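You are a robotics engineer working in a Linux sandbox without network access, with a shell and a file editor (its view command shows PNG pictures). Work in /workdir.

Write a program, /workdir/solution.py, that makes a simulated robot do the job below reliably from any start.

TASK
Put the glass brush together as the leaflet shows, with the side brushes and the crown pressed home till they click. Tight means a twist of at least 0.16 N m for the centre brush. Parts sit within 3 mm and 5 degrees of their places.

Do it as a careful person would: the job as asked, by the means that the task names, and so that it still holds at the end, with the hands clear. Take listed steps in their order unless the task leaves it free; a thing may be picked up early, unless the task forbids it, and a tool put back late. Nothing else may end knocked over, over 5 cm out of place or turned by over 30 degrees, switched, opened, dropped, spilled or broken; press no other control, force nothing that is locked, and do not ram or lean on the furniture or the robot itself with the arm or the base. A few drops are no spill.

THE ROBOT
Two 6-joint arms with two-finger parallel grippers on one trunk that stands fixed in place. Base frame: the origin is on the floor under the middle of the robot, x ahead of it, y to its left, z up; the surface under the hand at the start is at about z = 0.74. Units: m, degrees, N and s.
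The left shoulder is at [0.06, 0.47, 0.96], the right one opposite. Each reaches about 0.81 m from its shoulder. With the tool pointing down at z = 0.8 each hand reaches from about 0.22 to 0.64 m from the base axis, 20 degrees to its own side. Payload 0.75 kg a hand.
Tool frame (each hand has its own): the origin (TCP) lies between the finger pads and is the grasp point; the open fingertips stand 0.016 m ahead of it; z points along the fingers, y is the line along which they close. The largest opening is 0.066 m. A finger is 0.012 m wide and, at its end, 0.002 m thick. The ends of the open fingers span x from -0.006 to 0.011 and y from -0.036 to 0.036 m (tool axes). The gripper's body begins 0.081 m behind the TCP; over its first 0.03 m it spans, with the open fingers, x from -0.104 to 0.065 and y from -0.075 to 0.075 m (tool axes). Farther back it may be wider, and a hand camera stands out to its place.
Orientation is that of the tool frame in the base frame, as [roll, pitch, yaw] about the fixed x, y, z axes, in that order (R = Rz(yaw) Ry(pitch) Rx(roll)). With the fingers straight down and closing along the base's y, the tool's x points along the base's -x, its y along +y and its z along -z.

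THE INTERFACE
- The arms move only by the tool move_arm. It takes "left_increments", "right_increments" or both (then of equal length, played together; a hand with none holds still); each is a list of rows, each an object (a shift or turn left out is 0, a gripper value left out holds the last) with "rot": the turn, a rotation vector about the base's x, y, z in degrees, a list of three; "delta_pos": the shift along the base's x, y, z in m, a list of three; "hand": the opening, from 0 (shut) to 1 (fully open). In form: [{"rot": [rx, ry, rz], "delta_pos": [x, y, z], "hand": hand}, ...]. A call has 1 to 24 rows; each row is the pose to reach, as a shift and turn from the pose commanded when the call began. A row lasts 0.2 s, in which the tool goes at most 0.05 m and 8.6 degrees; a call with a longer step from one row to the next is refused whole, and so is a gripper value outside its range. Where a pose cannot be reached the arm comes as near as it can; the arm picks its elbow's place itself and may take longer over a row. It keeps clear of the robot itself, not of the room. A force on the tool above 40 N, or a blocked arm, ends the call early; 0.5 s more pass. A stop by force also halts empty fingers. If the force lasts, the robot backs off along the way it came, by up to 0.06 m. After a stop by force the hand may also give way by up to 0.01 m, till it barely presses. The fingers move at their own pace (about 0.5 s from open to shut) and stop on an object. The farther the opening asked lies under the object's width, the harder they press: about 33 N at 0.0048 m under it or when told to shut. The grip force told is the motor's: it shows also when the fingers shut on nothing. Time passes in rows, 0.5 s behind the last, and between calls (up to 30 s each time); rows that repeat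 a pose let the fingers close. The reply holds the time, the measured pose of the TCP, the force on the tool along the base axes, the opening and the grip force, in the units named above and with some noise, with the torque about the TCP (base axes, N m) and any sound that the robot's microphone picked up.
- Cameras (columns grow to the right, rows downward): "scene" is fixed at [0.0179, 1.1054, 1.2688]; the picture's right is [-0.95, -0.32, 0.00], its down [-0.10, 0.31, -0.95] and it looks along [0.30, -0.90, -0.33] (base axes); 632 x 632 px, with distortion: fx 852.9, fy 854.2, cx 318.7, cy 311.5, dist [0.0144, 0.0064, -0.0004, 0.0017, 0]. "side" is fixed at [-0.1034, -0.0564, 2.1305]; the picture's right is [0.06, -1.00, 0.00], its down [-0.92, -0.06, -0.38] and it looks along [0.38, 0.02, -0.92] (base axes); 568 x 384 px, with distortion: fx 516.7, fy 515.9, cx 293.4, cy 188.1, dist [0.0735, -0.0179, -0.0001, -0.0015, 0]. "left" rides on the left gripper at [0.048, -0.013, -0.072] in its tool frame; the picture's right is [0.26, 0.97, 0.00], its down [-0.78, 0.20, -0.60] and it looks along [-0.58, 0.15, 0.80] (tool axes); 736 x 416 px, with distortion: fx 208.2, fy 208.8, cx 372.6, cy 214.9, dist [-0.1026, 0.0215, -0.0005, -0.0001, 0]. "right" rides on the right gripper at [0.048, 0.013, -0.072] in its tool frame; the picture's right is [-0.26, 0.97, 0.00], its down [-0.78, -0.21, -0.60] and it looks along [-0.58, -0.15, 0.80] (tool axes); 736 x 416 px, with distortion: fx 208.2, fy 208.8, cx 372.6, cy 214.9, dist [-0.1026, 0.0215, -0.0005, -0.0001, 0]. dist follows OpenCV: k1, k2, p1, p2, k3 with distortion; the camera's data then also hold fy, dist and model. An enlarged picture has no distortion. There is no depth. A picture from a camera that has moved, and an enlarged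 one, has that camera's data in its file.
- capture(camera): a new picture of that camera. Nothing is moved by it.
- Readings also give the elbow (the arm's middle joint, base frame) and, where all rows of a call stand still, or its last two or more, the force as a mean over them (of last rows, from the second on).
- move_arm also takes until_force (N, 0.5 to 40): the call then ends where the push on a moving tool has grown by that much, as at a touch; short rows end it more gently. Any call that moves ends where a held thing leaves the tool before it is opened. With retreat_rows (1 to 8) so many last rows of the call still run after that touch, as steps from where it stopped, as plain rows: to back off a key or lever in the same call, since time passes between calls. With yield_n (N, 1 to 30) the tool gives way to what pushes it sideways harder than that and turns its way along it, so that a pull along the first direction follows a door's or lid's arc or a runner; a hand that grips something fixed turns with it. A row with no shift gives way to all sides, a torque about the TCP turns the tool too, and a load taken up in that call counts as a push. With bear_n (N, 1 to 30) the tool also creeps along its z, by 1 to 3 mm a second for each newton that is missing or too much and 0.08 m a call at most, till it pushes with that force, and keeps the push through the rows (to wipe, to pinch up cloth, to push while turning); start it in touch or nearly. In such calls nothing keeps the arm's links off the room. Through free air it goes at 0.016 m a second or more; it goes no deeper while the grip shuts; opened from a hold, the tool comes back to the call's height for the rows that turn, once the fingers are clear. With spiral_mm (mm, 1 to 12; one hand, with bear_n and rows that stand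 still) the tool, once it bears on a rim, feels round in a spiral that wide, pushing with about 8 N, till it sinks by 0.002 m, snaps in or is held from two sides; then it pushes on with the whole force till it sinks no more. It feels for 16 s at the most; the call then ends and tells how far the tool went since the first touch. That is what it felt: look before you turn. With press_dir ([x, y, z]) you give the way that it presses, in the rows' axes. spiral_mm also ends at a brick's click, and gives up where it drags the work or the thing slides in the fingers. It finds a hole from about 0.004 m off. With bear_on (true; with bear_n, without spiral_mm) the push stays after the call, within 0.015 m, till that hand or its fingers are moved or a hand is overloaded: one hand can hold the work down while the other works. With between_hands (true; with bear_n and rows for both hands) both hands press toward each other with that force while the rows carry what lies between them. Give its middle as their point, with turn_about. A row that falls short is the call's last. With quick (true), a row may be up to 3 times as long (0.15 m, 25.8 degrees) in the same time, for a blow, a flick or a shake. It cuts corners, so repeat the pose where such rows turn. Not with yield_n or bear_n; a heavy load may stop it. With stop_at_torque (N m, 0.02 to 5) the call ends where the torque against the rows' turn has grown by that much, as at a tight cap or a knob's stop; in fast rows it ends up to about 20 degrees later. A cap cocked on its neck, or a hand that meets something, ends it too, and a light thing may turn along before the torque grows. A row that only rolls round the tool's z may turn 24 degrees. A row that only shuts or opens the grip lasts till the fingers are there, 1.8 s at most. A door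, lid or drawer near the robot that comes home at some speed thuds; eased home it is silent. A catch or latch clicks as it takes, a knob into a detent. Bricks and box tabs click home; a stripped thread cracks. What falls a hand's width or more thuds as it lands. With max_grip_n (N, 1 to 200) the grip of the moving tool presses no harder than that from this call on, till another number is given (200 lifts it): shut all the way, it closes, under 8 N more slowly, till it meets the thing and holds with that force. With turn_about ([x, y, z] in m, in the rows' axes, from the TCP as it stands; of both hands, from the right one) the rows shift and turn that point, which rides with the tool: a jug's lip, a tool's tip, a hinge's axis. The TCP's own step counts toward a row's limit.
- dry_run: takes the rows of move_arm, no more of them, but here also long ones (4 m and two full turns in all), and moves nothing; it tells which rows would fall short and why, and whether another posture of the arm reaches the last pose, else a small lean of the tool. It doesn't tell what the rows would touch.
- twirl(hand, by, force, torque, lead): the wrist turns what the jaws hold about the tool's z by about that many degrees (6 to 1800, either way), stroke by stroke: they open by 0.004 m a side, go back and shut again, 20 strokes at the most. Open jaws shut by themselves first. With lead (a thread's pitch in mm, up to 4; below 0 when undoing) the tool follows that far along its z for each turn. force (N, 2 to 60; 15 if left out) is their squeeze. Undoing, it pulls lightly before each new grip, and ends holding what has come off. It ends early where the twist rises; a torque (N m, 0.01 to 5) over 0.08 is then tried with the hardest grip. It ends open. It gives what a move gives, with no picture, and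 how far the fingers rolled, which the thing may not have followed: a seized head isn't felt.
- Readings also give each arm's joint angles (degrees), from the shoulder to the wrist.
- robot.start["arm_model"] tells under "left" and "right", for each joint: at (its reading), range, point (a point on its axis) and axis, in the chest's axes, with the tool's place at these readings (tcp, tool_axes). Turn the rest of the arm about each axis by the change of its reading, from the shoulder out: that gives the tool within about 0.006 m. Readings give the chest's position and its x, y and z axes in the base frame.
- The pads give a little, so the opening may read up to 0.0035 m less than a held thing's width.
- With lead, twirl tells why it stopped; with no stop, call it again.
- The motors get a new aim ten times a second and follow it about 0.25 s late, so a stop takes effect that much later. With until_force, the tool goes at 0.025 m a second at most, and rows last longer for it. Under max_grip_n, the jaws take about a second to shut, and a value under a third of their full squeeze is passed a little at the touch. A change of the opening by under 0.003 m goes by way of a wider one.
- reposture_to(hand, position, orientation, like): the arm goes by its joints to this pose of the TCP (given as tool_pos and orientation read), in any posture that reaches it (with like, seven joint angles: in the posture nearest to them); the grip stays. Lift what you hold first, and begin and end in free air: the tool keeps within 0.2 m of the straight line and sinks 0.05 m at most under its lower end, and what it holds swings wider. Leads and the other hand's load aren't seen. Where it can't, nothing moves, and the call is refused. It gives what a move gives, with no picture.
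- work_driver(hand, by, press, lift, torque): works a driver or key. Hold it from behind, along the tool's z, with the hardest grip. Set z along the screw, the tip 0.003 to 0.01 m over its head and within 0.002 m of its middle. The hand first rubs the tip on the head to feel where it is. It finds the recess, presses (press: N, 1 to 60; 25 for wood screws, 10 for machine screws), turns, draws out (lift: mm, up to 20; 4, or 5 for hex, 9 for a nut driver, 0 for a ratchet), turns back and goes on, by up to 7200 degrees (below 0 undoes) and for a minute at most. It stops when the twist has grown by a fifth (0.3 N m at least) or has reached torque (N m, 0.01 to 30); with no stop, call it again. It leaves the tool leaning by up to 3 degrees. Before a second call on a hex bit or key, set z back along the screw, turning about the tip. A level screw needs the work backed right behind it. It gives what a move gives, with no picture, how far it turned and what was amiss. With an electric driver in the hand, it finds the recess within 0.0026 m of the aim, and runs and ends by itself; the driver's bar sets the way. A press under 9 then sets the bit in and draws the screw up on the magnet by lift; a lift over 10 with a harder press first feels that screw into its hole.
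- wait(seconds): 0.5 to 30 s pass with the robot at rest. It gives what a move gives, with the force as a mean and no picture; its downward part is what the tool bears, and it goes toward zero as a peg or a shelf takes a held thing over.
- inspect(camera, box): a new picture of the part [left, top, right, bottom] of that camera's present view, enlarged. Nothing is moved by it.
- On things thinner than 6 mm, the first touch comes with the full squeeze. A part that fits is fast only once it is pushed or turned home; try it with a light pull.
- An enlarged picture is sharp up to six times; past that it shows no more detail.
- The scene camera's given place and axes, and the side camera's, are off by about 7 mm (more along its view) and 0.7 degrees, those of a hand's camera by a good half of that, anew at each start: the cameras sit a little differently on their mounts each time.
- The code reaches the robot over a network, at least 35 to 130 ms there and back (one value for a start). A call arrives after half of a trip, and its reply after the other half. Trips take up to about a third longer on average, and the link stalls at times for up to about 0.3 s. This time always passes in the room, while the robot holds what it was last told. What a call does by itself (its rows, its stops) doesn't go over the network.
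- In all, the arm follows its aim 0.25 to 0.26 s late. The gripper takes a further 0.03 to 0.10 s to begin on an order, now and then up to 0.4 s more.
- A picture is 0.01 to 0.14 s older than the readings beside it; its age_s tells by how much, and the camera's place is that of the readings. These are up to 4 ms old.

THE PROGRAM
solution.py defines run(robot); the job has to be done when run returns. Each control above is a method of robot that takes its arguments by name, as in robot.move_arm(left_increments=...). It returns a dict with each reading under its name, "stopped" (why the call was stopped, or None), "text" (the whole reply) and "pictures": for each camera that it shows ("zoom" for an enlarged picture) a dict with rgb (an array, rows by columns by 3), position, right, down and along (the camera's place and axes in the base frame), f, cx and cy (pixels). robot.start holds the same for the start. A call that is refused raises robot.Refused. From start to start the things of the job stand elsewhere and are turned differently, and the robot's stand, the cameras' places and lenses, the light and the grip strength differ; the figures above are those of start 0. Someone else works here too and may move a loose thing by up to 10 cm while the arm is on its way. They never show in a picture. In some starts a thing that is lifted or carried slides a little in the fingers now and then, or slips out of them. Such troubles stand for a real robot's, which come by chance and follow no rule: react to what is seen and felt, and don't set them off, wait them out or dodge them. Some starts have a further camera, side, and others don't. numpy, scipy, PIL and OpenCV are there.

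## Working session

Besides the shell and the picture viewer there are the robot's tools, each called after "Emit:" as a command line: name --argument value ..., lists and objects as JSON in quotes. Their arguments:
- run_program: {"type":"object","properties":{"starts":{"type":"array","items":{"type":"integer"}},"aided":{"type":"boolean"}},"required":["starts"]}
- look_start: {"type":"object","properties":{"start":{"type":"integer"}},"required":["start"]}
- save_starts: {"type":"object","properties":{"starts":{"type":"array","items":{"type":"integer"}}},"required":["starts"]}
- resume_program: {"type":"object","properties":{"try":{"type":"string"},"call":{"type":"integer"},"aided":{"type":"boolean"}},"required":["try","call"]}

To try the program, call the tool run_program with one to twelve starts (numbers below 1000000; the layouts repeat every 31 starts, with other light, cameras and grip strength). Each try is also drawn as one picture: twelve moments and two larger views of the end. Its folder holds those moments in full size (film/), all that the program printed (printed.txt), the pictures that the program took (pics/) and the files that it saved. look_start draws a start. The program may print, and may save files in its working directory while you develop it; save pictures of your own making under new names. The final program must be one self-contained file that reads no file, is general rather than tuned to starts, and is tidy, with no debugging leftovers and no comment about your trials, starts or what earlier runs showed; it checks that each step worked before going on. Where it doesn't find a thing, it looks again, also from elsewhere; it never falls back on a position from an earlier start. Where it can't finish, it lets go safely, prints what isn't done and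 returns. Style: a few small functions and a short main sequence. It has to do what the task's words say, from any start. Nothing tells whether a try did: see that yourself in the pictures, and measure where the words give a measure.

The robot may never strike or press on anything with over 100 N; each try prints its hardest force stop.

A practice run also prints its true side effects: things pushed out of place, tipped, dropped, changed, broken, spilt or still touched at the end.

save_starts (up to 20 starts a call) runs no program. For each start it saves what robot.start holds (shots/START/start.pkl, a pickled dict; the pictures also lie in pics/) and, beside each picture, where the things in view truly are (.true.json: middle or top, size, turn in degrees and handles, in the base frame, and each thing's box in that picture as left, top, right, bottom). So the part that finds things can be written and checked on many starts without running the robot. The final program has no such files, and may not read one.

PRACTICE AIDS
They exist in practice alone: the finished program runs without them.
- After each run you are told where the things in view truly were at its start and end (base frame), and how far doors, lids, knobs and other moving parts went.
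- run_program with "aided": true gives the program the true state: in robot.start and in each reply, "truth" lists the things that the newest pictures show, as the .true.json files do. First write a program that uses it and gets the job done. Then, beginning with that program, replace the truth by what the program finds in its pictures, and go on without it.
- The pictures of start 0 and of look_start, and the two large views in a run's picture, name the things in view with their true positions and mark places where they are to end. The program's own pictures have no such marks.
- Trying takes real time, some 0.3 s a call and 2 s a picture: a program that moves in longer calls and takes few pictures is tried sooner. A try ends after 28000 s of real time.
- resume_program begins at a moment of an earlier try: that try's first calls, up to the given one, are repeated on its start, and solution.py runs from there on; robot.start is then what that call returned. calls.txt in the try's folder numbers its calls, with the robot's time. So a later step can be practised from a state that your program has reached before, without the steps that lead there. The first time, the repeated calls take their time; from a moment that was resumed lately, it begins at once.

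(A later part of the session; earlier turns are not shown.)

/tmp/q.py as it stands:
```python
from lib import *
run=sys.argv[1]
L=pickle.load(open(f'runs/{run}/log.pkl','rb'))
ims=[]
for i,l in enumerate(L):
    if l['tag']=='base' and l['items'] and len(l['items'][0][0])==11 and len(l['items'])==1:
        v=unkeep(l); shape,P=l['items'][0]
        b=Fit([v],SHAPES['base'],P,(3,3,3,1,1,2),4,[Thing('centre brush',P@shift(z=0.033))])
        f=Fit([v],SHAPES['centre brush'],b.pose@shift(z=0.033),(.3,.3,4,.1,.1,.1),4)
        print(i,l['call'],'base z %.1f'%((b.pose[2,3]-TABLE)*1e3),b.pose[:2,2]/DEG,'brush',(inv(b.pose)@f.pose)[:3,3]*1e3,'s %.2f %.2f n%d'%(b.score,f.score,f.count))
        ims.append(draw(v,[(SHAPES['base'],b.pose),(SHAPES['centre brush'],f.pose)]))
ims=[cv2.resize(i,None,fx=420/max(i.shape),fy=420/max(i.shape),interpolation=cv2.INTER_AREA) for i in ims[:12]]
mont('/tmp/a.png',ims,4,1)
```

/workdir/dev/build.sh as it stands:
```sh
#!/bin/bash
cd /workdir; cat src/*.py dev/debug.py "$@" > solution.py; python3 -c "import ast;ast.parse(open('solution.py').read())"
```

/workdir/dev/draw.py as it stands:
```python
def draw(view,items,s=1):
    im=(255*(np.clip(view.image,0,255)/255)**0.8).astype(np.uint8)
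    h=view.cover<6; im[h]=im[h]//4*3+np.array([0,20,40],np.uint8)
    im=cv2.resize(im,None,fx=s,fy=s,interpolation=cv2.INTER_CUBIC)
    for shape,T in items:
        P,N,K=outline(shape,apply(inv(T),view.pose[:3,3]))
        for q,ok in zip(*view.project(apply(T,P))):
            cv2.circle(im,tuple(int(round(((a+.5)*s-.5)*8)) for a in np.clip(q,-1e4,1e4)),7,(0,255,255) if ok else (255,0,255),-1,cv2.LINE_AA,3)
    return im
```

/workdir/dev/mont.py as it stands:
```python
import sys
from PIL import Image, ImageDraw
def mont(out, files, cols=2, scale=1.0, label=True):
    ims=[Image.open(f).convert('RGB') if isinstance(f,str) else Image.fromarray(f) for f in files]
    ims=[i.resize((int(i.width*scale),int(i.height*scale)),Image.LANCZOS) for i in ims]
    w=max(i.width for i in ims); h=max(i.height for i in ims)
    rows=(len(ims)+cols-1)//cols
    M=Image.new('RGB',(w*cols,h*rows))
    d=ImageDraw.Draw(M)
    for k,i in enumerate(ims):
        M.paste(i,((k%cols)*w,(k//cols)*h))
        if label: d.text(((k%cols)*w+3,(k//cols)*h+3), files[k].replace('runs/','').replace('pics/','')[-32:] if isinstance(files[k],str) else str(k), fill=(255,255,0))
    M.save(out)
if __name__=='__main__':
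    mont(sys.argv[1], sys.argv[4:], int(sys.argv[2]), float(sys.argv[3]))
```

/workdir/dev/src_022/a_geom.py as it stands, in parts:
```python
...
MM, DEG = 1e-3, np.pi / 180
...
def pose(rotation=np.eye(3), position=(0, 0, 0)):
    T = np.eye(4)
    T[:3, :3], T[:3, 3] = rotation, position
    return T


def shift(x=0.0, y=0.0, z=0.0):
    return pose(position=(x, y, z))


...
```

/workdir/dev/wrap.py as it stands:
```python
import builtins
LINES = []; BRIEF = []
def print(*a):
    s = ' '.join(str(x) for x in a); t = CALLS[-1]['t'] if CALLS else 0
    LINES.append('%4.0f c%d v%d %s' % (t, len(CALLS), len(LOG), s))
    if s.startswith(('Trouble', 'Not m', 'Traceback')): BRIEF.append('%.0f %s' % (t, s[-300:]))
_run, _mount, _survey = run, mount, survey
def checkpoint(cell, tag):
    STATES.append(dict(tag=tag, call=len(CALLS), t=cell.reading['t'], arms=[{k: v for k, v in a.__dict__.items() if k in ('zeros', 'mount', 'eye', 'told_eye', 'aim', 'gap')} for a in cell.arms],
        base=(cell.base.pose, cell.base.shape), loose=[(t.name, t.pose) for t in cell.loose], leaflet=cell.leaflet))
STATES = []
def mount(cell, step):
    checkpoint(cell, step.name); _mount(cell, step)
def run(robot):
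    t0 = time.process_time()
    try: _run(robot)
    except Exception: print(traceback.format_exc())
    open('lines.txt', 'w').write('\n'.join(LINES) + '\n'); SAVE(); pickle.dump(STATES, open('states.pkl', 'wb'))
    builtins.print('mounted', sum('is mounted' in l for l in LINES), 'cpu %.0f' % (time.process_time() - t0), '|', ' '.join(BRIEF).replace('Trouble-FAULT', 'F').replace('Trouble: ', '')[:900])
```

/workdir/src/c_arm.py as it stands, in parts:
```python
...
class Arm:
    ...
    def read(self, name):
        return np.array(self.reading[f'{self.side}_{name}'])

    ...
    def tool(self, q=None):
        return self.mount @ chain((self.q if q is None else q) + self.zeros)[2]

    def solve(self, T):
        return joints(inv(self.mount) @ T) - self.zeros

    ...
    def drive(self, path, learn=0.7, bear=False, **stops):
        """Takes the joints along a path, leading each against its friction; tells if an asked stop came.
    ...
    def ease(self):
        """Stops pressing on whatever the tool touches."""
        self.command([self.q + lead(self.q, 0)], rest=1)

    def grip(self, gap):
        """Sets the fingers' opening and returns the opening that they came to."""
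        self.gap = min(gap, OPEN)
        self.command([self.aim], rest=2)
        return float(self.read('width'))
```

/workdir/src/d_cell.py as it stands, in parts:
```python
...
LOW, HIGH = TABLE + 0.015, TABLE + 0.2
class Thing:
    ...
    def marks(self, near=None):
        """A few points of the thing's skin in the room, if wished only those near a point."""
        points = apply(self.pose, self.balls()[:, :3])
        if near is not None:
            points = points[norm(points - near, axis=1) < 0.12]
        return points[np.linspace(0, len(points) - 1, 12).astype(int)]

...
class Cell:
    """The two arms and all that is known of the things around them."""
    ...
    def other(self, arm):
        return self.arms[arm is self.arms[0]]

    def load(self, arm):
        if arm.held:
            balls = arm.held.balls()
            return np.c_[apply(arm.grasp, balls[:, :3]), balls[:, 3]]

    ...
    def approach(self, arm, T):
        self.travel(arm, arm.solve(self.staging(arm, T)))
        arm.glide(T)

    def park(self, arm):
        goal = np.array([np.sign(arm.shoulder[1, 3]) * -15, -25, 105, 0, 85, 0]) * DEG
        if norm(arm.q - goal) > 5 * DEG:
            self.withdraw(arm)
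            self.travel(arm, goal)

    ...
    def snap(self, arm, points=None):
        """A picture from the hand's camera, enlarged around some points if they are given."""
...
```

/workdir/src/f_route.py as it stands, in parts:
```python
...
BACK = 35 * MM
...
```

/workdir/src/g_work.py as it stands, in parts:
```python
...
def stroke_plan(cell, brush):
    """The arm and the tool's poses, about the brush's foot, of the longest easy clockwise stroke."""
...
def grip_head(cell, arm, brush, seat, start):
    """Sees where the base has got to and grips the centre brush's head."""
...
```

```bash
cd /workdir; export PYTHONPATH=$PYTHONPATH:dev; python3 /tmp/q.py 023_start17; grep -vE 'tighten' runs/023_start17/lines.txt | sed -n 1,75p | cut -c1-200
```

```text
15 111 base z -0.0 [-0.12  0.11] brush [ 0.45 -0.05 36.  ] s 0.79 0.66 n129
16 118 base z 0.0 [-0.13  0.12] brush [ 0.4   0.06 34.35] s 0.82 0.70 n241
17 124 base z -0.2 [-0.11  0.11] brush [ 0.27  0.04 32.52] s 0.84 0.63 n205
18 132 base z -0.1 [-0.06  0.15] brush [ 0.28  0.07 33.42] s 0.84 0.65 n244
19 161 base z -0.3 [-0.12  0.18] brush [ 0.4   0.09 32.88] s 0.83 0.68 n213
20 168 base z -0.2 [-0.08  0.11] brush [ 0.23  0.08 33.7 ] s 0.82 0.62 n196
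21 199 base z 0.1 [-0.03  0.21] brush [ 0.55  0.15 34.27] s 0.84 0.69 n241
22 207 base z -0.3 [0.01 0.11] brush [ 0.37  0.09 33.43] s 0.84 0.66 n243
23 238 base z -0.4 [-0.04  0.21] brush [ 0.37  0.35 33.89] s 0.80 0.64 n237
24 246 base z -0.2 [0.02 0.12] brush [ 0.38  0.12 33.74] s 0.81 0.66 n241
25 278 base z -0.2 [-0.03  0.12] brush [ 0.34  0.08 33.55] s 0.81 0.66 n247
26 286 base z -0.1 [0.04 0.27] brush [ 0.19  0.34 33.68] s 0.81 0.63 n241
 202 c50 v0 calib [0.3 0.8 0.4 0.5 0.5 0.5] max [0.6 2.3 1.1 0.9 1.1 2. ] last [0.4 0.5] x 2.2
 266 c64 v8  find base 8 [495.7  23.7 761.5] up1.00 s0.75 967
 266 c64 v8  find centre 8 [ 558.9 -162.5  827.1] up1.00 s0.41 431
 266 c64 v8  find centre 8 [ 592.5 -183.6  790.9] up-0.03 s0.17 177
 266 c64 v8  find crown 8 [ 442.9 -454.6  755.7] up-0.99 s0.54 174
 266 c64 v8  find red br 8 [530.4 341.5 818.7] up1.00 s0.63 331
 266 c64 v8  find red br 8 [442.1 362.6 819.9] up1.00 s0.62 325
 266 c64 v8  find blue b 8 [459.1 252.  771.7] up0.00 s0.63 620
 266 c64 v8  find blue b 8 [566.8 224.8 819.1] up1.00 s0.62 333
 266 c64 v8  find guide  8 [ 522.4 -280.1  753.8] up0.99 s0.72 894
 308 c68 v8  find centre 2 [ 559.5 -162.4  825.8] up1.00 s0.58 349
 308 c68 v10 take centre brush right 35 True
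 315 c70 v10  see centre 1 mid [-0.9 -0.3  0.8] rot [-0. -0. -0.] s0.68 n237
 322 c74 v11   grip t322 [ 1.  -1.3  0.3] F [-6.5 -6.2 -0.1] w28.8 
 345 c80 v11  see centre 2 mid [0.9 0.5 1.9] rot [0.1 0.1 0. ] s0.62 n511
 345 c80 v13  see base 2 mid [ 1.6 -0.5 -1.7] rot [ 0.2  0.1 -0.1] s0.71 n651
 348 c81 v13    miss 1.4 [0.6 1.  4. ]
 349 c82 v13    miss 1.3 [ 1.  -0.3  5.3]
 350 c83 v13    miss 1.0 [-0.4 -0.7  3.4]
 352 c84 v13    miss 1.5 [-0.9  0.   4.4]
 353 c85 v13    miss 0.2 [ 0.2 -0.1  5.1]
 355 c86 v13   dip t355 [-0.2 -0.3 -1.6] F [ 4.6  4.5 -0.8] w28.6 
 357 c87 v13    miss 2.1 [-0.8 -0.8  2.8]
 358 c88 v13    miss 1.8 [0.8 0.7 8.2]
 360 c89 v13    miss 1.7 [-0.9 -0.8  5.2]
 361 c90 v13    miss 1.8 [-0.5 -1.1  5.4]
 362 c91 v13    miss 1.8 [-0.6 -1.2  3.1]
 364 c92 v13    miss 0.7 [-0.6  0.3  4.5]
 365 c93 v13    miss 1.1 [ 0.5 -0.3  4.7]
 367 c94 v13    miss 1.9 [-0.8  1.2  6.7]
 368 c95 v13    miss 1.3 [-0.2  0.9  7.1]
 370 c96 v13    miss 0.3 [0.6 0.7 9.4]
 372 c97 v13   dip t372 [ 0.8  0.8 -6. ] F [-3.4 -4.3 -3.6] w28.6 
 373 c98 v13   down t373 [ 0.3  0.4 -0.5] F [ 8.6 11.6  5.4] w28.6 
 403 c108 v13  see base 2 mid [-0.5 -0.1 -0.5] rot [-0.1 -0.  -0.1] s0.66 n627
 403 c108 v15  see centre 2 mid [ 0.   0.1 -0.4] rot [0.  0.1 0. ] s0.62 n588
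 403 c108 v15   above seat -0.4
 403 c108 v15 strokes left 30 14
 413 c111 v15  see base 1 mid [-0.4  0.5  0.7] rot [ 0.1  0.1 -0. ] s0.76 n327
 423 c115 v16   stroke 93.60000000000001 M [-0.16, 0.11, 0.11] F [-20.1  19.4   9.3] [ 2.5  2.6 -0.7] False
 430 c118 v16  see base 1 mid [1.8 0.3 0. ] rot [-0.   0.  -1.2] s0.76 n415
 439 c121 v17   stroke 93.60000000000001 M [-0.25, 0.07, 0.19] F [-17.3  18.    8.5] [ 1.9  2.7 -0.3] False
 446 c124 v17  see base 1 mid [ 1.1  0.6 -0.2] rot [ 0.  0. -1.] s0.74 n381
 455 c129 v18   stroke 93.60000000000001 M [-0.31, 0.17, 0.19] F [-19.7  18.1  10.2] [3.6 2.9 0. ] True
 462 c132 v18  see base 1 mid [2.9 1.3 0.2] rot [-0.  -0.1 -2. ] s0.72 n420
 499 c158 v19   stroke 28.8 M [-0.21, -0.11, 0.03] F [-2.7  2.3  3.3] [0.9 1.5 0.4] False
 504 c161 v19  see base 1 mid [ 0.9 -0.3 -0.3] rot [ 0.1  0.1 -0.4] s0.76 n393
 515 c165 v20   stroke 93.60000000000001 M [-0.07, 0.22, 0.22] F [-15.5  17.7  12.2] [6.  3.8 0.4] True
 521 c168 v20  see base 1 mid [5.6 2.1 0. ] rot [-0.  -0.1 -4. ] s0.74 n376
 562 c196 v21   stroke 28.8 M [0.12, 0.46, 0.19] F [-12.    7.9  16.6] [1.1 1.  0.9] False
 566 c199 v21  see base 1 mid [ 0.2 -0.5  0.4] rot [ 0.   0.1 -0.1] s0.72 n415
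 577 c204 v22   stroke 93.60000000000001 M [-0.15, 0.48, 0.19] F [-17.7  20.4  14.3] [6.3 5.4 0.3] True
 583 c207 v22  see base 1 mid [ 6.3  1.5 -0.4] rot [-0.1 -0.  -4.1] s0.71 n423
 624 c235 v23   stroke 28.8 M [-0.32, -0.25, -0.05] F [-10.3  10.8   6.1] [2.6 2.6 1.5] False
 628 c238 v23  see base 1 mid [2.7 1.1 0.1] rot [-0.  -0.  -1.9] s0.70 n413
 639 c243 v24   stroke 93.60000000000001 M [-0.22, 0.47, 0.19] F [-20.4  24.2  17.3] [0.8 0.1 0.9] True
 645 c246 v24  see base 1 mid [ 0.4 -0.1 -0. ] rot [ 0.   0.  -0.3] s0.71 n416
 687 c275 v25   stroke 28.8 M [0.05, 0.39, 0.19] F [ 8.8 -4.5 16. ] [ 1.1 -0.2  2. ] False
 692 c278 v25  see base 1 mid [ 2.1 -0.7  0.1] rot [ 0.  -0.  -1.4] s0.71 n423
 703 c283 v26   stroke 86.4 M [-0.16, 0.89, 0.23] F [-21.3  24.9  20.4] [7.9 4.2 1.9] True
 709 c286 v26  see base 1 mid [7.2 1.  0.1] rot [-0.  -0.1 -5.1] s0.68 n417
 751 c315 v27   stroke 28.8 M [-0.22, 0.64, 0.15] F [10.6 -2.8 20.8] [ 1.8 -0.4  2.2] False
 777 c324 v27  see base 2 mid [ 1.3 -1.6  0.9] rot [ 0.2  0.1 -0.6] s0.52 n604
 777 c324 v29  see centre 2 mid [ 0.2 -0.2  2. ] rot [-0.3  0.2 -0. ] s0.56 n663
 777 c324 v29   above seat 2.0
 777 c324 v29 The centre brush is mounted.
 803 c330 v29  find crown 2 [ 444.2 -454.6  755.7] up0.15 s0.66 121
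 803 c330 v31 take crown right 45 True
 814 c333 v31  see crown 1 mid [-0.4 -0.3 -2.3] rot [-0.  0. -0.] s0.83 n96
 819 c336 v32   grip t819 [ 1.2 -0.5 -0.3] F [-1.7  0.8 -0.5] w29.4 
 852 c344 v32  see crown 2 mid [-1.  -0.3  2.2] rot [1.8 1.6 0.5] s0.47 n148
 852 c344 v34  see base 2 mid [1.4 0.2 1.8] rot [-0.3  0.3 -1.2] s0.50 n877
 864 c345 v34    miss 0.8 [-0.4  0.6  4.2]
 866 c346 v34    miss 0.7 [ 0.2 -0.6  3.9]
 868 c347 v34   dip t868 [-0.  -0.4 -4. ] F [ 0.8  0.4 -1.7] w29.4 
```

View /workdir/runs/022_start20/film.png

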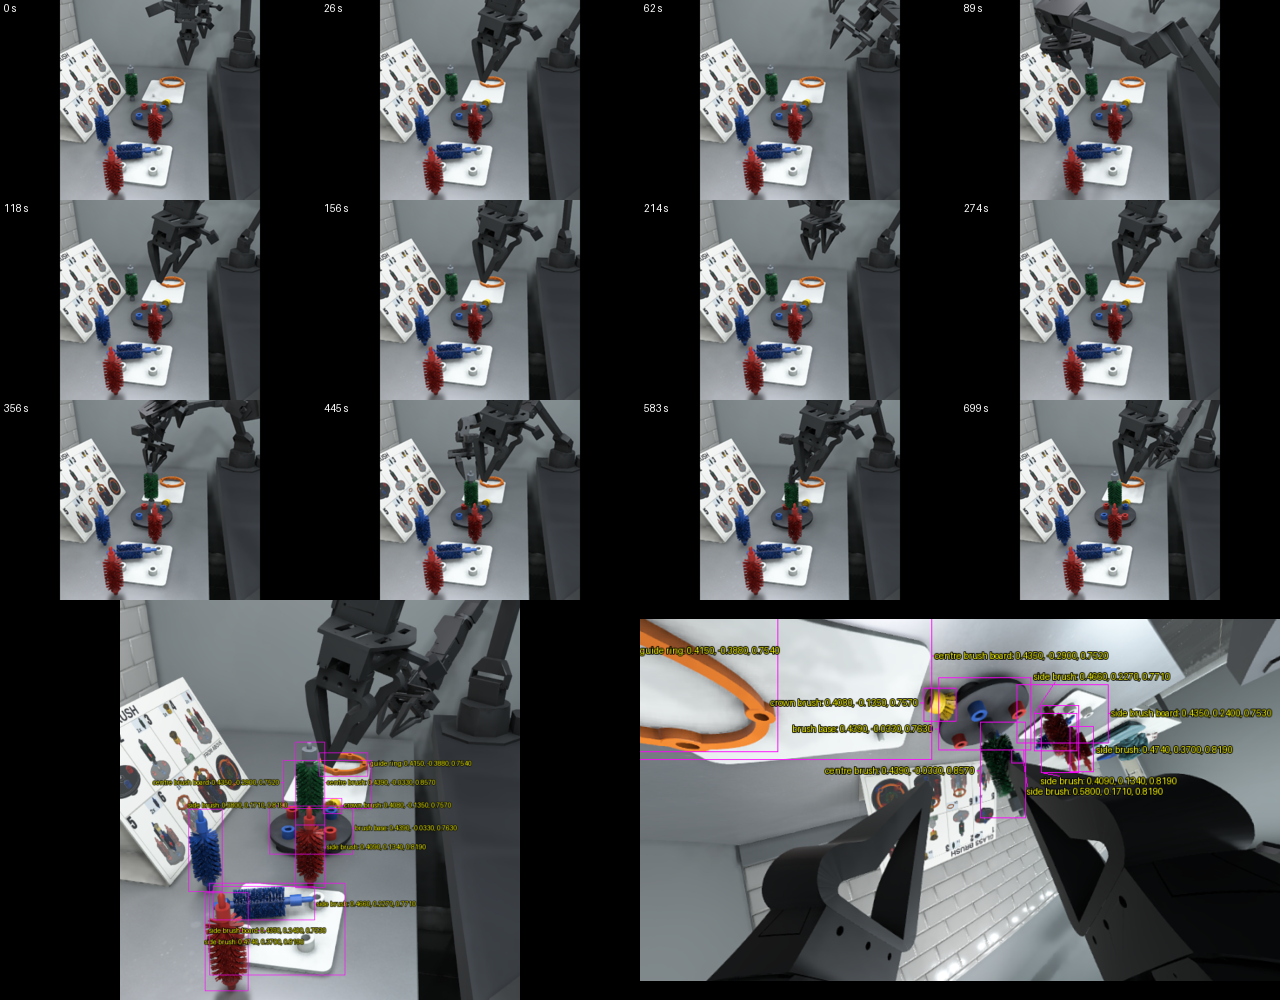

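```bash
cd /workdir; grep -nE 'stroke |tighten' runs/023_start17/lines.txt | sed -n 54,160p | cut -c1-150; tail -30 runs/023_start17/printed.txt | cut -c1-300
```

```text
98: 562 c196 v21   stroke 28.8 M [0.12, 0.46, 0.19] F [-12.    7.9  16.6] [1.1 1.  0.9] False
100: 577 c204 v22   stroke 93.60000000000001 M [-0.15, 0.48, 0.19] F [-17.7  20.4  14.3] [6.3 5.4 0.3] True
102: 591 c212 v23    tighten M 0.18 F [-12.9  10.9  21.1] [ 0.1 -0.1  0.5 -0.2 -0.8  0.5] w28.6
103: 592 c213 v23    tighten M 0.12 F [  4.6 -11.8  12.5] [ 0.1 -0.   0.3 -0.3 -0.8  0.5] w28.6
104: 594 c214 v23    tighten M 0.07 F [  4.  -10.7  12.9] [ 0.1 -0.1  0.5 -0.2 -0.9  0.4] w28.6
105: 595 c215 v23    tighten M 0.04 F [  4.7 -11.4  12.8] [ 0.1 -0.1  0.5 -0.2 -0.9  0.5] w28.6
106: 597 c216 v23    tighten M 0.06 F [  3.4 -10.4  12.9] [ 0.  -0.3  0.9 -0.1 -1.1  0.3] w28.6
107: 598 c217 v23    tighten M 0.07 F [  4.5 -10.1  13.5] [ 0.1  0.4 -0.4 -0.4 -0.1  0.6] w28.6
108: 600 c218 v23    tighten M 0.23 F [-14.4  14.4  14.9] [ 0.1 -0.1  0.5 -0.5 -0.9  0.9] w28.6
109: 601 c219 v23    tighten M 0.04 F [  4.5 -10.8  12.8] [ 0.   0.1  0.2 -0.3 -0.5  0.2] w28.6
110: 602 c220 v23    tighten M 0.05 F [ 4.  -9.7 13.8] [ 0.   0.   0.3 -0.3 -0.7  0.5] w28.6
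111: 604 c221 v23    tighten M 0.18 F [ 5.9 -9.8 11.3] [ 0.1 -0.1  0.6 -0.3 -1.   0.7] w28.6
112: 605 c222 v23    tighten M 0.18 F [ 3.1 -8.3 14.4] [ 0.2 -0.1  0.5 -0.7 -1.   1.3] w28.6
113: 607 c223 v23    tighten M 0.15 F [  3.9 -10.6  12.4] [ 0.1  0.   0.2 -0.4 -0.7  0.6] w28.6
114: 608 c224 v23    tighten M 0.21 F [ 1.4 -5.6 12. ] [ 0.2  0.3 -0.4 -1.  -0.2  1.5] w28.6
115: 609 c225 v23    tighten M 0.22 F [-6.9  4.2 18.8] [ 0.1 -0.   0.3 -0.8 -0.6  1.3] w28.6
116: 611 c226 v23    tighten M 0.12 F [ 3.5 -8.3 13. ] [ 0.1  0.1  0.2 -0.7 -0.6  1. ] w28.6
117: 612 c227 v23    tighten M 0.21 F [ 3.9 -8.  12.1] [ 0.1  0.   0.2 -0.9 -0.6  1.4] w28.6
118: 614 c228 v23    tighten M 0.18 F [ 3.6 -5.5 11. ] [ 0.   0.3 -0.3 -0.8 -0.2  1.1] w28.6
119: 615 c229 v23    tighten M 0.19 F [-4.6  1.4 19.2] [ 0.1 -0.   0.2 -1.1 -0.5  1.5] w28.6
120: 616 c230 v23    tighten M 0.12 F [ 3.6 -7.1 13.6] [ 0.1  0.2 -0.2 -0.9 -0.2  1.1] w28.6
121: 618 c231 v23    tighten M 0.24 F [-12.5  13.5  17.7] [ 0.1 -0.   0.3 -1.2 -0.6  1.7] w28.6
122: 619 c232 v23    tighten M 0.14 F [ 5.1 -8.9 13. ] [-0.   0.2 -0.3 -0.9  0.   0.9] w28.6
123: 621 c233 v23    tighten M 0.24 F [-10.3  10.1  22. ] [-0.  -0.   0.2 -1.2 -0.2  1.3] w28.6
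124: 622 c234 v23    tighten M 0.11 F [-0.3 -2.1 10.9] [-0.1 -0.   0.3 -0.8 -0.2  0.7] w28.6
125: 624 c235 v23    tighten M 0.04 F [-10.3  10.8   6.1] [-0.1  0.1  0.1 -1.1 -0.2  1.1] w28.6
126: 624 c235 v23   stroke 28.8 M [-0.32, -0.25, -0.05] F [-10.3  10.8   6.1] [2.6 2.6 1.5] False
128: 639 c243 v24   stroke 93.60000000000001 M [-0.22, 0.47, 0.19] F [-20.4  24.2  17.3] [0.8 0.1 0.9] True
130: 653 c251 v25    tighten M 0.15 F [ 5.1 -2.1 14.2] [ 0.1 -0.3  1.  -0.  -1.3  0.6] w28.6
131: 654 c252 v25    tighten M 0.10 F [ 7.9 -6.1 16.6] [ 0.1 -0.2  0.8 -0.2 -1.2  0.6] w28.6
132: 656 c253 v25    tighten M 0.17 F [ 8.7 -6.3 15.5] [ 0.1 -0.   0.4 -0.3 -0.9  0.7] w28.6
133: 657 c254 v25    tighten M 0.14 F [ 6.4 -5.5 15.5] [ 0.2 -0.   0.4 -0.4 -0.8  0.7] w28.6
134: 658 c255 v25    tighten M 0.18 F [ 7.9 -5.7 16.2] [ 0.2  0.   0.3 -0.5 -0.8  1. ] w28.6
135: 660 c256 v25    tighten M 0.15 F [ 8.1 -6.2 16.7] [ 0.2  0.2 -0.1 -0.6 -0.3  0.8] w28.6
136: 661 c257 v25    tighten M 0.16 F [ 9.1 -5.7 16.2] [ 0.1 -0.   0.4 -0.2 -0.8  0.4] w28.6
137: 663 c258 v25    tighten M 0.12 F [ 6.7 -4.8 15.8] [ 0.1 -0.   0.5 -0.3 -0.8  0.6] w28.6
138: 664 c259 v25    tighten M 0.14 F [ 7.1 -4.9 15.5] [ 0.1 -0.1  0.6 -0.4 -0.8  0.7] w28.6
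139: 666 c260 v25    tighten M 0.18 F [ 7.7 -4.7 15.3] [ 0.2 -0.2  0.7 -0.5 -0.9  0.6] w28.6
140: 667 c261 v25    tighten M 0.12 F [ 6.7 -3.3 15.9] [ 0.1 -0.3  1.  -0.4 -1.1  0.7] w28.6
141: 668 c262 v25    tighten M 0.22 F [ 8.8 -4.3 16.1] [ 0.2 -0.3  0.9 -0.6 -1.   0.9] w28.6
142: 670 c263 v25    tighten M 0.18 F [ 6.8 -3.8 16.5] [ 0.2 -0.4  1.1 -0.7 -1.2  0.9] w28.6
143: 671 c264 v25    tighten M 0.24 F [ 9.2 -6.3 15.9] [ 0.2 -0.2  0.5 -1.  -0.7  1.3] w28.6
144: 673 c265 v25    tighten M 0.17 F [-1.   8.3 10.8] [ 0.1 -0.3  1.  -0.5 -1.2  0.7] w28.6
145: 674 c266 v25    tighten M 0.20 F [ 8.3 -4.2 15.9] [ 0.1 -0.3  1.  -0.6 -1.2  0.8] w28.6
146: 676 c267 v25    tighten M 0.19 F [ 8.1 -4.5 15.6] [ 0.2 -0.3  1.1 -0.7 -1.2  0.9] w28.6
147: 677 c268 v25    tighten M 0.20 F [ 8.3 -4.  15.8] [ 0.2 -0.4  1.2 -0.6 -1.3  0.7] w28.6
148: 678 c269 v25    tighten M 0.20 F [ 0.   7.1 12.3] [ 0.2 -0.3  1.  -0.8 -1.2  0.9] w28.6
149: 680 c270 v25    tighten M 0.21 F [ 4.7 -0.3 15.4] [ 0.3 -0.5  1.4 -1.  -1.5  1.2] w28.6
150: 681 c271 v25    tighten M 0.18 F [ 6.9 -2.7 15.8] [ 0.3 -0.5  1.5 -1.2 -1.6  1.2] w28.6
151: 683 c272 v25    tighten M 0.19 F [ 7.6 -3.2 15.8] [ 0.2 -0.4  1.1 -1.1 -1.2  1.2] w28.6
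152: 684 c273 v25    tighten M 0.16 F [ 8.1 -3.6 15.8] [ 0.3 -0.4  1.1 -1.2 -1.1  1.2] w28.6
153: 686 c274 v25    tighten M 0.28 F [ 4.9  1.4 13.7] [ 0.3 -0.4  1.2 -1.5 -1.3  1.9] w28.6
154: 687 c275 v25    tighten M 0.23 F [ 8.8 -4.5 16. ] [ 0.3 -0.2  0.6 -1.6 -0.5  1.6] w28.6
155: 687 c275 v25   stroke 28.8 M [0.05, 0.39, 0.19] F [ 8.8 -4.5 16. ] [ 1.1 -0.2  2. ] False
157: 703 c283 v26   stroke 86.4 M [-0.16, 0.89, 0.23] F [-21.3  24.9  20.4] [7.9 4.2 1.9] True
159: 717 c291 v27    tighten M 0.04 F [11.1 -7.  20.1] [-0.   0.3 -0.2 -0.4  0.1  0.5] w28.6
160: 718 c292 v27    tighten M -0.02 F [ 8.9 -5.7 19.8] [-0.1 -0.   0.4 -0.2 -0.5  0.2] w28.6
161: 719 c293 v27    tighten M 0.13 F [11.7 -7.2 19.9] [ 0.  -0.1  0.4 -0.5 -0.5  0.7] w28.6
162: 721 c294 v27    tighten M 0.16 F [ 9.3 -4.9 19.6] [-0.  -0.3  0.9 -0.2 -0.8  0.3] w28.8
163: 722 c295 v27    tighten M 0.14 F [ 7.8 -3.9 20.1] [ 0.  -0.1  0.6 -0.5 -0.5  0.4] w28.8
164: 724 c296 v27    tighten M 0.17 F [ 1.7  5.8 16. ] [ 0.1 -0.2  0.6 -0.6 -0.5  0.5] w28.8
165: 725 c297 v27    tighten M 0.10 F [ 9.2 -4.9 21.1] [ 0.1 -0.2  0.6 -0.9 -0.5  0.9] w28.8
166: 726 c298 v27    tighten M 0.09 F [ 8.  -3.5 20.2] [ 0.1 -0.3  0.9 -0.6 -0.7  0.5] w28.8
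167: 728 c299 v27    tighten M 0.12 F [ 0.7  5.7 17.2] [ 0.1 -0.1  0.4 -0.7 -0.4  0.6] w28.8
168: 729 c300 v27    tighten M 0.11 F [ 3.1  4.4 18. ] [ 0.  -0.2  0.8 -0.5 -0.7  0.1] w28.8
169: 731 c301 v27    tighten M 0.11 F [ 8.  -4.  20.3] [ 0.1 -0.2  0.7 -0.7 -0.6  0.6] w28.8
170: 732 c302 v27    tighten M 0.06 F [ 8.2 -3.2 19.9] [ 0.1 -0.   0.3 -0.7 -0.3  0.5] w28.8
171: 734 c303 v27    tighten M 0.23 F [ 9.9 -4.8 19.9] [ 0.2 -0.2  0.7 -1.2 -0.7  1.5] w28.8
172: 735 c304 v27    tighten M 0.15 F [ 8.8 -3.  19.8] [ 0.2 -0.3  0.8 -0.9 -0.7  0.9] w28.8
173: 736 c305 v27    tighten M 0.19 F [ 9.3 -3.  19.6] [ 0.2 -0.2  0.7 -1.3 -0.7  1.4] w28.8
174: 738 c306 v27    tighten M 0.19 F [ 9.6 -2.9 19.3] [ 0.3 -0.1  0.5 -1.5 -0.4  1.5] w28.8
175: 739 c307 v27    tighten M 0.23 F [ 4.3  1.4 19.3] [ 0.2 -0.3  0.9 -1.  -0.8  0.9] w28.8
176: 741 c308 v27    tighten M 0.19 F [ 8.8 -1.2 20.6] [ 0.3 -0.4  1.1 -1.3 -0.9  1.4] w28.8
177: 742 c309 v27    tighten M 0.21 F [ 8.9 -3.1 19.6] [ 0.3 -0.4  1.  -1.3 -0.9  1.2] w28.8
178: 744 c310 v27    tighten M 0.17 F [ 8.7 -4.3 18.6] [ 0.3 -0.2  0.6 -1.5 -0.4  1.6] w28.8
179: 745 c311 v27    tighten M 0.21 F [ 8.5 -2.3 20.3] [ 0.4 -0.2  0.5 -1.7 -0.3  1.8] w28.8
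180: 746 c312 v27    tighten M 0.29 F [ 8.8 -1.5 20.5] [ 0.5 -0.3  0.7 -2.  -0.5  2.3] w28.8
181: 748 c313 v27    tighten M 0.26 F [ 4.2  4.6 17.1] [ 0.4 -0.4  1.  -1.7 -0.9  1.8] w28.8
182: 749 c314 v27    tighten M 0.21 F [ 8.1 -2.6 19.2] [ 0.4 -0.4  1.1 -1.7 -0.9  1.5] w28.8
183: 751 c315 v27    tighten M 0.37 F [10.6 -2.8 20.8] [ 0.4 -0.4  0.9 -1.7 -0.7  1.7] w28.8
184: 751 c315 v27   stroke 28.8 M [-0.22, 0.64, 0.15] F [10.6 -2.8 20.8] [ 1.8 -0.4  2.2] False
mounted 1 cpu 110 | 901 the crown is not on its seat. 1042 the crown is not on its seat. 1187 the crown is not on its seat. 1333 the crown is not on its seat. 1471 the crown is not on its seat. 1633 the crown is not on its seat. 1633 Not mounted: crown, red brush, red brush, blue brush, blue brush, 
```

```bash
cd /workdir; export PYTHONPATH=$PYTHONPATH:dev; cat > /tmp/r.py <<'E'
from lib import *
run=sys.argv[1]; a,b=int(sys.argv[2]),int(sys.argv[3])
C=pickle.load(open(f'runs/{run}/calls.pkl','rb'))
for i in range(a,b):
    c=C[i]; rows=list(c['options'].values())[0]
    print(i,c['side'],'t%.0f'%c['t'],len(rows),'q',c['q']/DEG,'aim-q',(c['aim']-c['q'])/DEG,'F',c['force'],'M',c['moment'],'w%.1f'%(c['width']*1e3),c['grip'],c['stopped'], [l for l in c['text'].split('\n') if 'heard' in l])
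E
python3 /tmp/r.py 023_start17 110 134
```

```text
110 left t413 6 q [-57.16  43.2   48.64  32.48  71.08 -57.78] aim-q [-0.09 -2.06  0.02 -0.03 -0.45  0.1 ] F [ 3.8 -7.2  0.9] M [0.21 0.03 0.11] w46.1 0.1 None []
111 left t416 8 q [-55.84  46.4   48.58  32.3   67.42 -57.21] aim-q [ 0.05 -1.79 -0.62  0.18  0.06 -0.36] F [ 3.1 -5.3  0.9] M [ 0.04 -0.08  0.03] w46.1 0.2 None []
112 left t417 4 q [-55.84  46.18  49.22  32.6   66.88 -58.05] aim-q [ 0.06 -1.57 -1.26 -0.11  0.59  0.48] F [ 10.2 -15.4   5.7] M [0.3  0.22 0.2 ] w46.1 0.8 None []
113 left t419 3 q [-55.75  46.29  48.95  32.58  67.29 -58.29] aim-q [-0.03 -1.91 -0.99 -0.02  0.19  0.39] F [ 2.7 -4.7  0.2] M [-0.08  0.02  0.09] w28.6 31.3 None []
114 left t423 16 q [-40.19  46.5   48.46 -18.63  67.45  62.24] aim-q [-0.09  1.23 -2.2  -0.31  1.41  0.19] F [-20.1  19.4   9.3] M [-0.16  0.11  0.11] w28.6 30.8 None []
115 left t424 2 q [-40.22  46.09  49.31 -18.74  66.72  62.28] aim-q [ 0.03 -1.48 -1.4   0.11  0.73 -0.04] F [13.1 -9.4  7.8] M [ 0.16  0.87 -0.19] w28.6 31.2 None []
116 left t426 3 q [-40.25  46.07  49.2  -18.11  66.28  62.54] aim-q [ 0.06 -1.45 -1.3  -0.52  1.17 -0.29] F [11.6 -8.7  4.3] M [ 0.14  0.25 -0.09] w45.4 0.0 None []
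117 left t430 17 q [-55.63  46.29  49.08  32.64  66.86 -57.48] aim-q [-0.15 -1.69 -1.12 -0.15  0.62 -0.09] F [ 6.6 -9.8  3. ] M [0.27 0.1  0.17] w45.6 0.0 None []
118 left t431 4 q [-55.62  46.85  47.94  32.31  67.65 -57.11] aim-q [ 0.01 -1.98 -0.4   0.1  -0.11 -0.23] F [  9.7 -14.9   5.6] M [0.27 0.3  0.17] w45.8 0.5 None []
119 left t433 3 q [-55.5   46.71  48.13  32.19  67.64 -57.3 ] aim-q [-0.12 -1.78 -0.7   0.15 -0.02  0.13] F [-3.1  3.6  0.7] M [-0.27 -0.37 -0.18] w28.5 31.4 None []
120 left t439 16 q [-40.09  46.57  48.37 -18.66  67.36  62.06] aim-q [-0.06  1.58 -2.81 -0.27  1.81  0.38] F [-17.3  18.    8.5] M [-0.25  0.07  0.19] w28.5 30.6 None []
121 left t440 2 q [-40.26  46.17  49.06 -18.27  66.7   61.31] aim-q [ 0.17 -1.5  -1.25 -0.4   0.66  0.75] F [ 15.4 -11.    8.3] M [ 0.06  0.98 -0.18] w28.5 30.9 None []
122 left t441 3 q [-40.21  45.77  49.92 -18.11  65.32  61.94] aim-q [ 0.12 -1.1  -2.1  -0.56  2.04  0.12] F [ 17.2 -12.5   6.9] M [ 0.22  0.38 -0.11] w45.4 0.1 None []
123 left t446 17 q [-55.57  46.71  48.22  32.36  67.56 -57.23] aim-q [-0.05 -1.84 -0.68  0.05 -0.01 -0.11] F [-8.2 14.  -2.4] M [-0.22 -0.18 -0.18] w45.6 0.8 None []
124 left t447 4 q [-55.58  46.78  47.53  32.03  68.08 -57.21] aim-q [ 0.1  -1.83 -0.04  0.35 -0.62 -0.02] F [-6.   7.4 -1.2] M [0.15 0.   0.09] w45.4 0.0 None []
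125 left t449 4 q [-55.63  47.1   47.56  32.43  67.64 -57.36] aim-q [ 0.14 -2.15 -0.07 -0.05 -0.18  0.13] F [-1.3  1.3  2.2] M [-0.17 -0.11 -0.12] w45.6 0.3 None []
126 left t450 4 q [-55.6   46.7   48.37  32.47  66.99 -57.32] aim-q [ 0.12 -1.75 -0.88 -0.09  0.47  0.1 ] F [ 10.2 -17.3   6.7] M [0.27 0.27 0.17] w45.4 0.1 None []
127 left t452 3 q [-55.43  46.71  48.25  32.53  67.26 -57.56] aim-q [-0.14 -1.87 -0.53 -0.15 -0.13  0.27] F [  5.6 -12.3   8.5] M [0.12 0.   0.2 ] w28.5 30.9 None []
128 left t455 16 q [-39.93  46.74  48.1  -18.5   67.14  62.11] aim-q [-0.1   1.6  -2.8  -0.45  2.14  0.41] F [-19.7  18.1  10.2] M [-0.31  0.17  0.19] w28.5 31.4 None []
129 left t456 2 q [-40.02  46.23  49.1  -18.37  66.27  61.66] aim-q [ 0.09 -1.38 -1.55 -0.13  0.87  0.46] F [ 14.2 -11.   10.3] M [ 0.27  1.05 -0.18] w28.5 30.5 None []
130 left t458 3 q [-39.93  45.96  49.62 -18.04  65.09  62.03] aim-q [-0.   -1.11 -2.07 -0.46  2.06  0.09] F [ 15.8 -11.6   7.6] M [ 0.08  0.52 -0.09] w45.4 0.0 None []
131 left t462 17 q [-55.3   46.79  48.18  32.48  67.27 -57.1 ] aim-q [-0.18 -1.84 -0.69 -0.1   0.18 -0.12] F [ 4.9 -7.1  3.1] M [0.08 0.14 0.11] w45.6 0.2 None []
132 left t464 4 q [-55.26  47.07  47.61  32.27  67.71 -56.98] aim-q [ 0.07 -1.91 -0.47  0.01 -0.26  0.11] F [ 1.4 -3.5  2.7] M [-0.02  0.09  0.02] w45.6 0.1 None []
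133 left t465 3 q [-55.21  46.99  47.69  32.31  67.8  -57.29] aim-q [-0.03 -1.84 -0.61 -0.04 -0.17  0.34] F [ 1.9 -5.1  4.4] M [0.05 0.08 0.15] w28.6 30.8 None []
```

```bash
cd /workdir; ls dev; ls runs/023_start17 runs/023_start17/pics | head -30; grep -nE ' (37[0-9]|38[0-9]|39[0-9]|40[0-9]|41[0-9])\.' runs/023_start17/calls.txt | head -40; cat dev/faults.py | head -40
```

```text
base0.py
build.sh
cal.pkl
cal0.pkl
d1.py
d2.py
debug.py
draw.py
e0.py
e1.py
e2.py
ed.py
faults.py
faults2.py
final.sh
final_022.py
geo.py
k1.py
lib.py
mont.py
p1.py
p2.py
q1.py
q2.py
q3.py
q4.py
q5.py
q6.py
q7.py
q8.py
rect.py
refine.py
show.py
src_017
src_018
src_019
src_022
summ.py
t1.py
t2.py
t3.py
t4.py
t5.py
t6.py
t7.py
t8.py
t9.py
v1.py
wrap.py
x1.py
x2.py
x3.py
x4.py
x5.py
x6.py
xlib.py
runs/023_start17:
calls.pkl
calls.txt
film
film.png
lines.txt
log.pkl
pics
printed.txt
solution.py
states.pkl

runs/023_start17/pics:
000_left.json
000_left.png
000_right.json
000_right.png
000_scene.json
000_scene.png
000_side.json
000_side.png
008_left.json
008_left.png
015_right.json
015_right.png
021_zoom.json
021_zoom.png
025_zoom.json
025_zoom.png
031_zoom.json
130:130 371.7 s move_arm
131:131 373.3 s move_arm
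132:132 374.3 s move_arm
133:133 375.7 s move_arm
134:134 377.9 s move_arm
135:135 379.8 s move_arm
136:136 385.2 s move_arm
137:137 388.1 s move_arm
138:138 393.6 s move_arm
139:139 394.4 s move_arm
140:140 394.5 s inspect
141:141 400.3 s move_arm
142:142 403.1 s move_arm
143:143 403.2 s inspect
144:144 409.6 s move_arm
145:145 411.4 s move_arm
146:146 413.2 s move_arm
147:147 413.3 s inspect
148:148 416.0 s move_arm
149:149 417.4 s move_arm
150:150 418.9 s move_arm
# ---- synthetic faults
KINDS = ['before', 'after', 'drop', 'slide', 'putdown', 'nopress', 'base', 'room']
FAULT = dict(kind=None, plan=None, k=-1, step=None)
frng = None
def due(kind):
    if FAULT['kind'] == kind:
        FAULT['kind'] = None; print('Trouble-FAULT', kind, FAULT['step'].name); return True
def jog(thing, far):
    a = frng.uniform(0, 2 * np.pi); m = thing.middle()
    thing.pose = shift(far * np.cos(a), far * np.sin(a)) @ shift(*m) @ turn('z', frng.uniform(-20, 20) * DEG) @ shift(*-m) @ thing.pose
_mount2, _locate, _take, _set_in, _press = mount, locate, take, set_in, press
def mount(cell, step):
    global frng
    if FAULT['plan'] is None:
        frng = np.random.default_rng(int(abs(cell.robot.start['left_tool_pos'][0]) * 1e4) + SALT)
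        FAULT['plan'] = list(frng.permutation(KINDS * 2)[:7])
    if step is not FAULT['step']:
        FAULT['k'] += 1; FAULT['step'] = step; FAULT['kind'] = FAULT['plan'][FAULT['k']]
    _mount2(cell, step)
def locate(cell, arm, thing):
    if due('before'): jog(thing, frng.uniform(0.03, 0.1))
    _locate(cell, arm, thing)
    if due('after'): jog(thing, frng.uniform(0.02, 0.08))
def take(cell, thing, seat=None):
    if due('room'): return None
    arm = _take(cell, thing, seat)
    if arm and due('drop'):
        arm.grip(OPEN); arm.grip(0)
    if arm and due('slide'):
        pads = shift(z=8 * MM); arm.grasp = pads @ turn('y', frng.choice([-1, 1]) * frng.uniform(8, 20) * DEG) @ shift(frng.uniform(-5, 5) * MM, 0, frng.uniform(-8, 0) * MM) @ inv(pads) @ arm.grasp
    if arm and due('base'): jog(cell.base, frng.uniform(0.01, 0.05))
    return arm
def set_in(cell, arm, step):
    if due('putdown'):
        name = arm.held.name; put_down(cell, arm); raise Trouble('test put down of the ' + name)
    _set_in(cell, arm, step)
def press(arm, T, clicks):
    if clicks and due('nopress'): return True
    return _press(arm, T, clicks)
SALT = 0
```

```bash
cd /workdir; cat > dev/bench.py <<'E'
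# ---- bench: resume before the strokes
class Proxy:
    def __init__(s, robot, n):
        s._r = robot; s.start = dict(pickle.load(open('/workdir/shots/0/start.pkl', 'rb')))
        w = robot.wait(seconds=0.5); s.start.update({k: v for k, v in w.items() if k != 'pictures'}); s.Refused = robot.Refused
    def __getattr__(s, k):
        f = getattr(s._r, k)
        def g(**o):
            r = f(**o)
            if k in ('inspect', 'capture'):
                for t in r.get('truth', []):
                    if t['name'] in ('centre brush', 'brush base'): print('      TRUE', {a: b for a, b in t.items() if a not in ('box', 'size', 'handles')})
            return r
        return g
def resumed(robot, run, call):
    S = pickle.load(open(f'/workdir/runs/{run}/states.pkl', 'rb'))[0]
    C = pickle.load(open(f'/workdir/runs/{run}/calls.pkl', 'rb'))[:call]
    L = [l for l in pickle.load(open(f'/workdir/runs/{run}/log.pkl', 'rb')) if l['call'] <= call]
    cell = Cell(Proxy(robot, 0))
    for a, d in zip(cell.arms, S['arms']):
        a.__dict__.update(d); c = [c for c in C if c['side'] == a.side][-1]; a.aim = c['aim']; a.gap = float(c['width'])
    cell.base = Thing('base', *S['base']); cell.loose = [Thing(n, p) for n, p in S['loose']]; cell.parts = list(cell.loose)
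    cell.leaflet = S['leaflet']; cell.leaflet_width = 0.48; cell.floor = LOW
    brush = [t for t in cell.loose if t.name == 'centre brush'][0]
    cell.base.pose, brush.pose = L[-1]['items'][0][1], L[-1]['items'][1][1]
    return cell, brush
def _run(robot):
    cell, brush = resumed(robot, *BENCH)
    experiment(cell, brush)
E
cat > /tmp/x.py <<'E'
BENCH = ('023_start17', 108)
def experiment(cell, brush):
    arm, way = stroke_plan(cell, brush)
    arm.gap = 46 * MM
    cell.park(cell.other(arm))
    cell.approach(arm, shift(*brush.pose[:3, 3]) @ way[0] @ shift(z=-BACK))
    for k in range(7):
        grip_head(cell, arm, brush, np.array([0, 0, 34 * MM]), way[0])
        path = arm.solve(brush.pose @ way)
        if k in (1, 4):
            for j in range(1, len(path), 2):
                arm.drive(path[j:j + 2], 0, True)
                R = arm.tool()[:3, :3]
                print('  step', j, 'err', (path[min(j + 1, len(path) - 1)] - arm.q) / DEG, 'F', arm.read('force'), 'M tool', (R.T @ arm.read('moment')).round(2).tolist(), 'Mz', arm.read('moment')[2])
                cell.snap(arm, cell.base.marks())
        else:
            arm.drive(path[1:], 0, True)
        print('stroke', arm.read('moment').tolist(), arm.read('force'))
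        arm.ease(); arm.grip(46 * MM); arm.drive(path[::-1])
    cell.snap(arm, cell.base.marks())
E
dev/build.sh dev/wrap.py dev/bench.py /tmp/x.py
```

```text
(no output)
```

Emit:
resume_program --try "023_start17" --call 143 --aided true

```text
start 17: the program ran to its end; ended at 539 s after 89 calls; force stops 0; side effects: none; picture: runs/024_start17/film.png
truly, at the start (base frame, m): brush base middle [0.496, 0.028, 0.763], turned -6.0 degrees; guide ring middle [0.523, -0.276, 0.753], turned -179.0 degrees; centre brush middle [0.559, -0.158, 0.827], turned 96.0 degrees; crown brush middle [0.444, -0.451, 0.757], turned 5.0 degrees; side brush middle [0.441, 0.367, 0.819], turned 124.0 degrees; side brush middle [0.566, 0.23, 0.819], turned 91.0 degrees; side brush middle [0.458, 0.257, 0.771], turned -126.0 degrees; side brush middle [0.529, 0.346, 0.819], turned 101.0 degrees; side brush board middle [0.435, 0.24, 0.753], turned -90.0 degrees; centre brush board middle [0.419, -0.29, 0.752], turned -84.0 degrees; glass brush leaflet middle [0.755, 0.036, 0.873], turned -74.0 degrees
truly, at the end (base frame, m): brush base middle [0.507, 0.032, 0.763], turned -14.0 degrees; guide ring middle [0.523, -0.276, 0.753], turned -179.0 degrees; centre brush middle [0.507, 0.032, 0.859], turned -68.0 degrees; crown brush middle [0.444, -0.451, 0.757], turned 5.0 degrees; side brush middle [0.441, 0.367, 0.819], turned 124.0 degrees; side brush middle [0.566, 0.23, 0.819], turned 91.0 degrees; side brush middle [0.458, 0.257, 0.771], turned -126.0 degrees; side brush middle [0.529, 0.346, 0.819], turned 101.0 degrees; glass brush leaflet middle [0.755, 0.036, 0.873], turned -74.0 degrees; side brush board middle [0.435, 0.24, 0.753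], turned -90.0 degrees; centre brush board middle [0.419, -0.29, 0.752], turned -84.0 degrees
mounted 0 cpu 3 |
```

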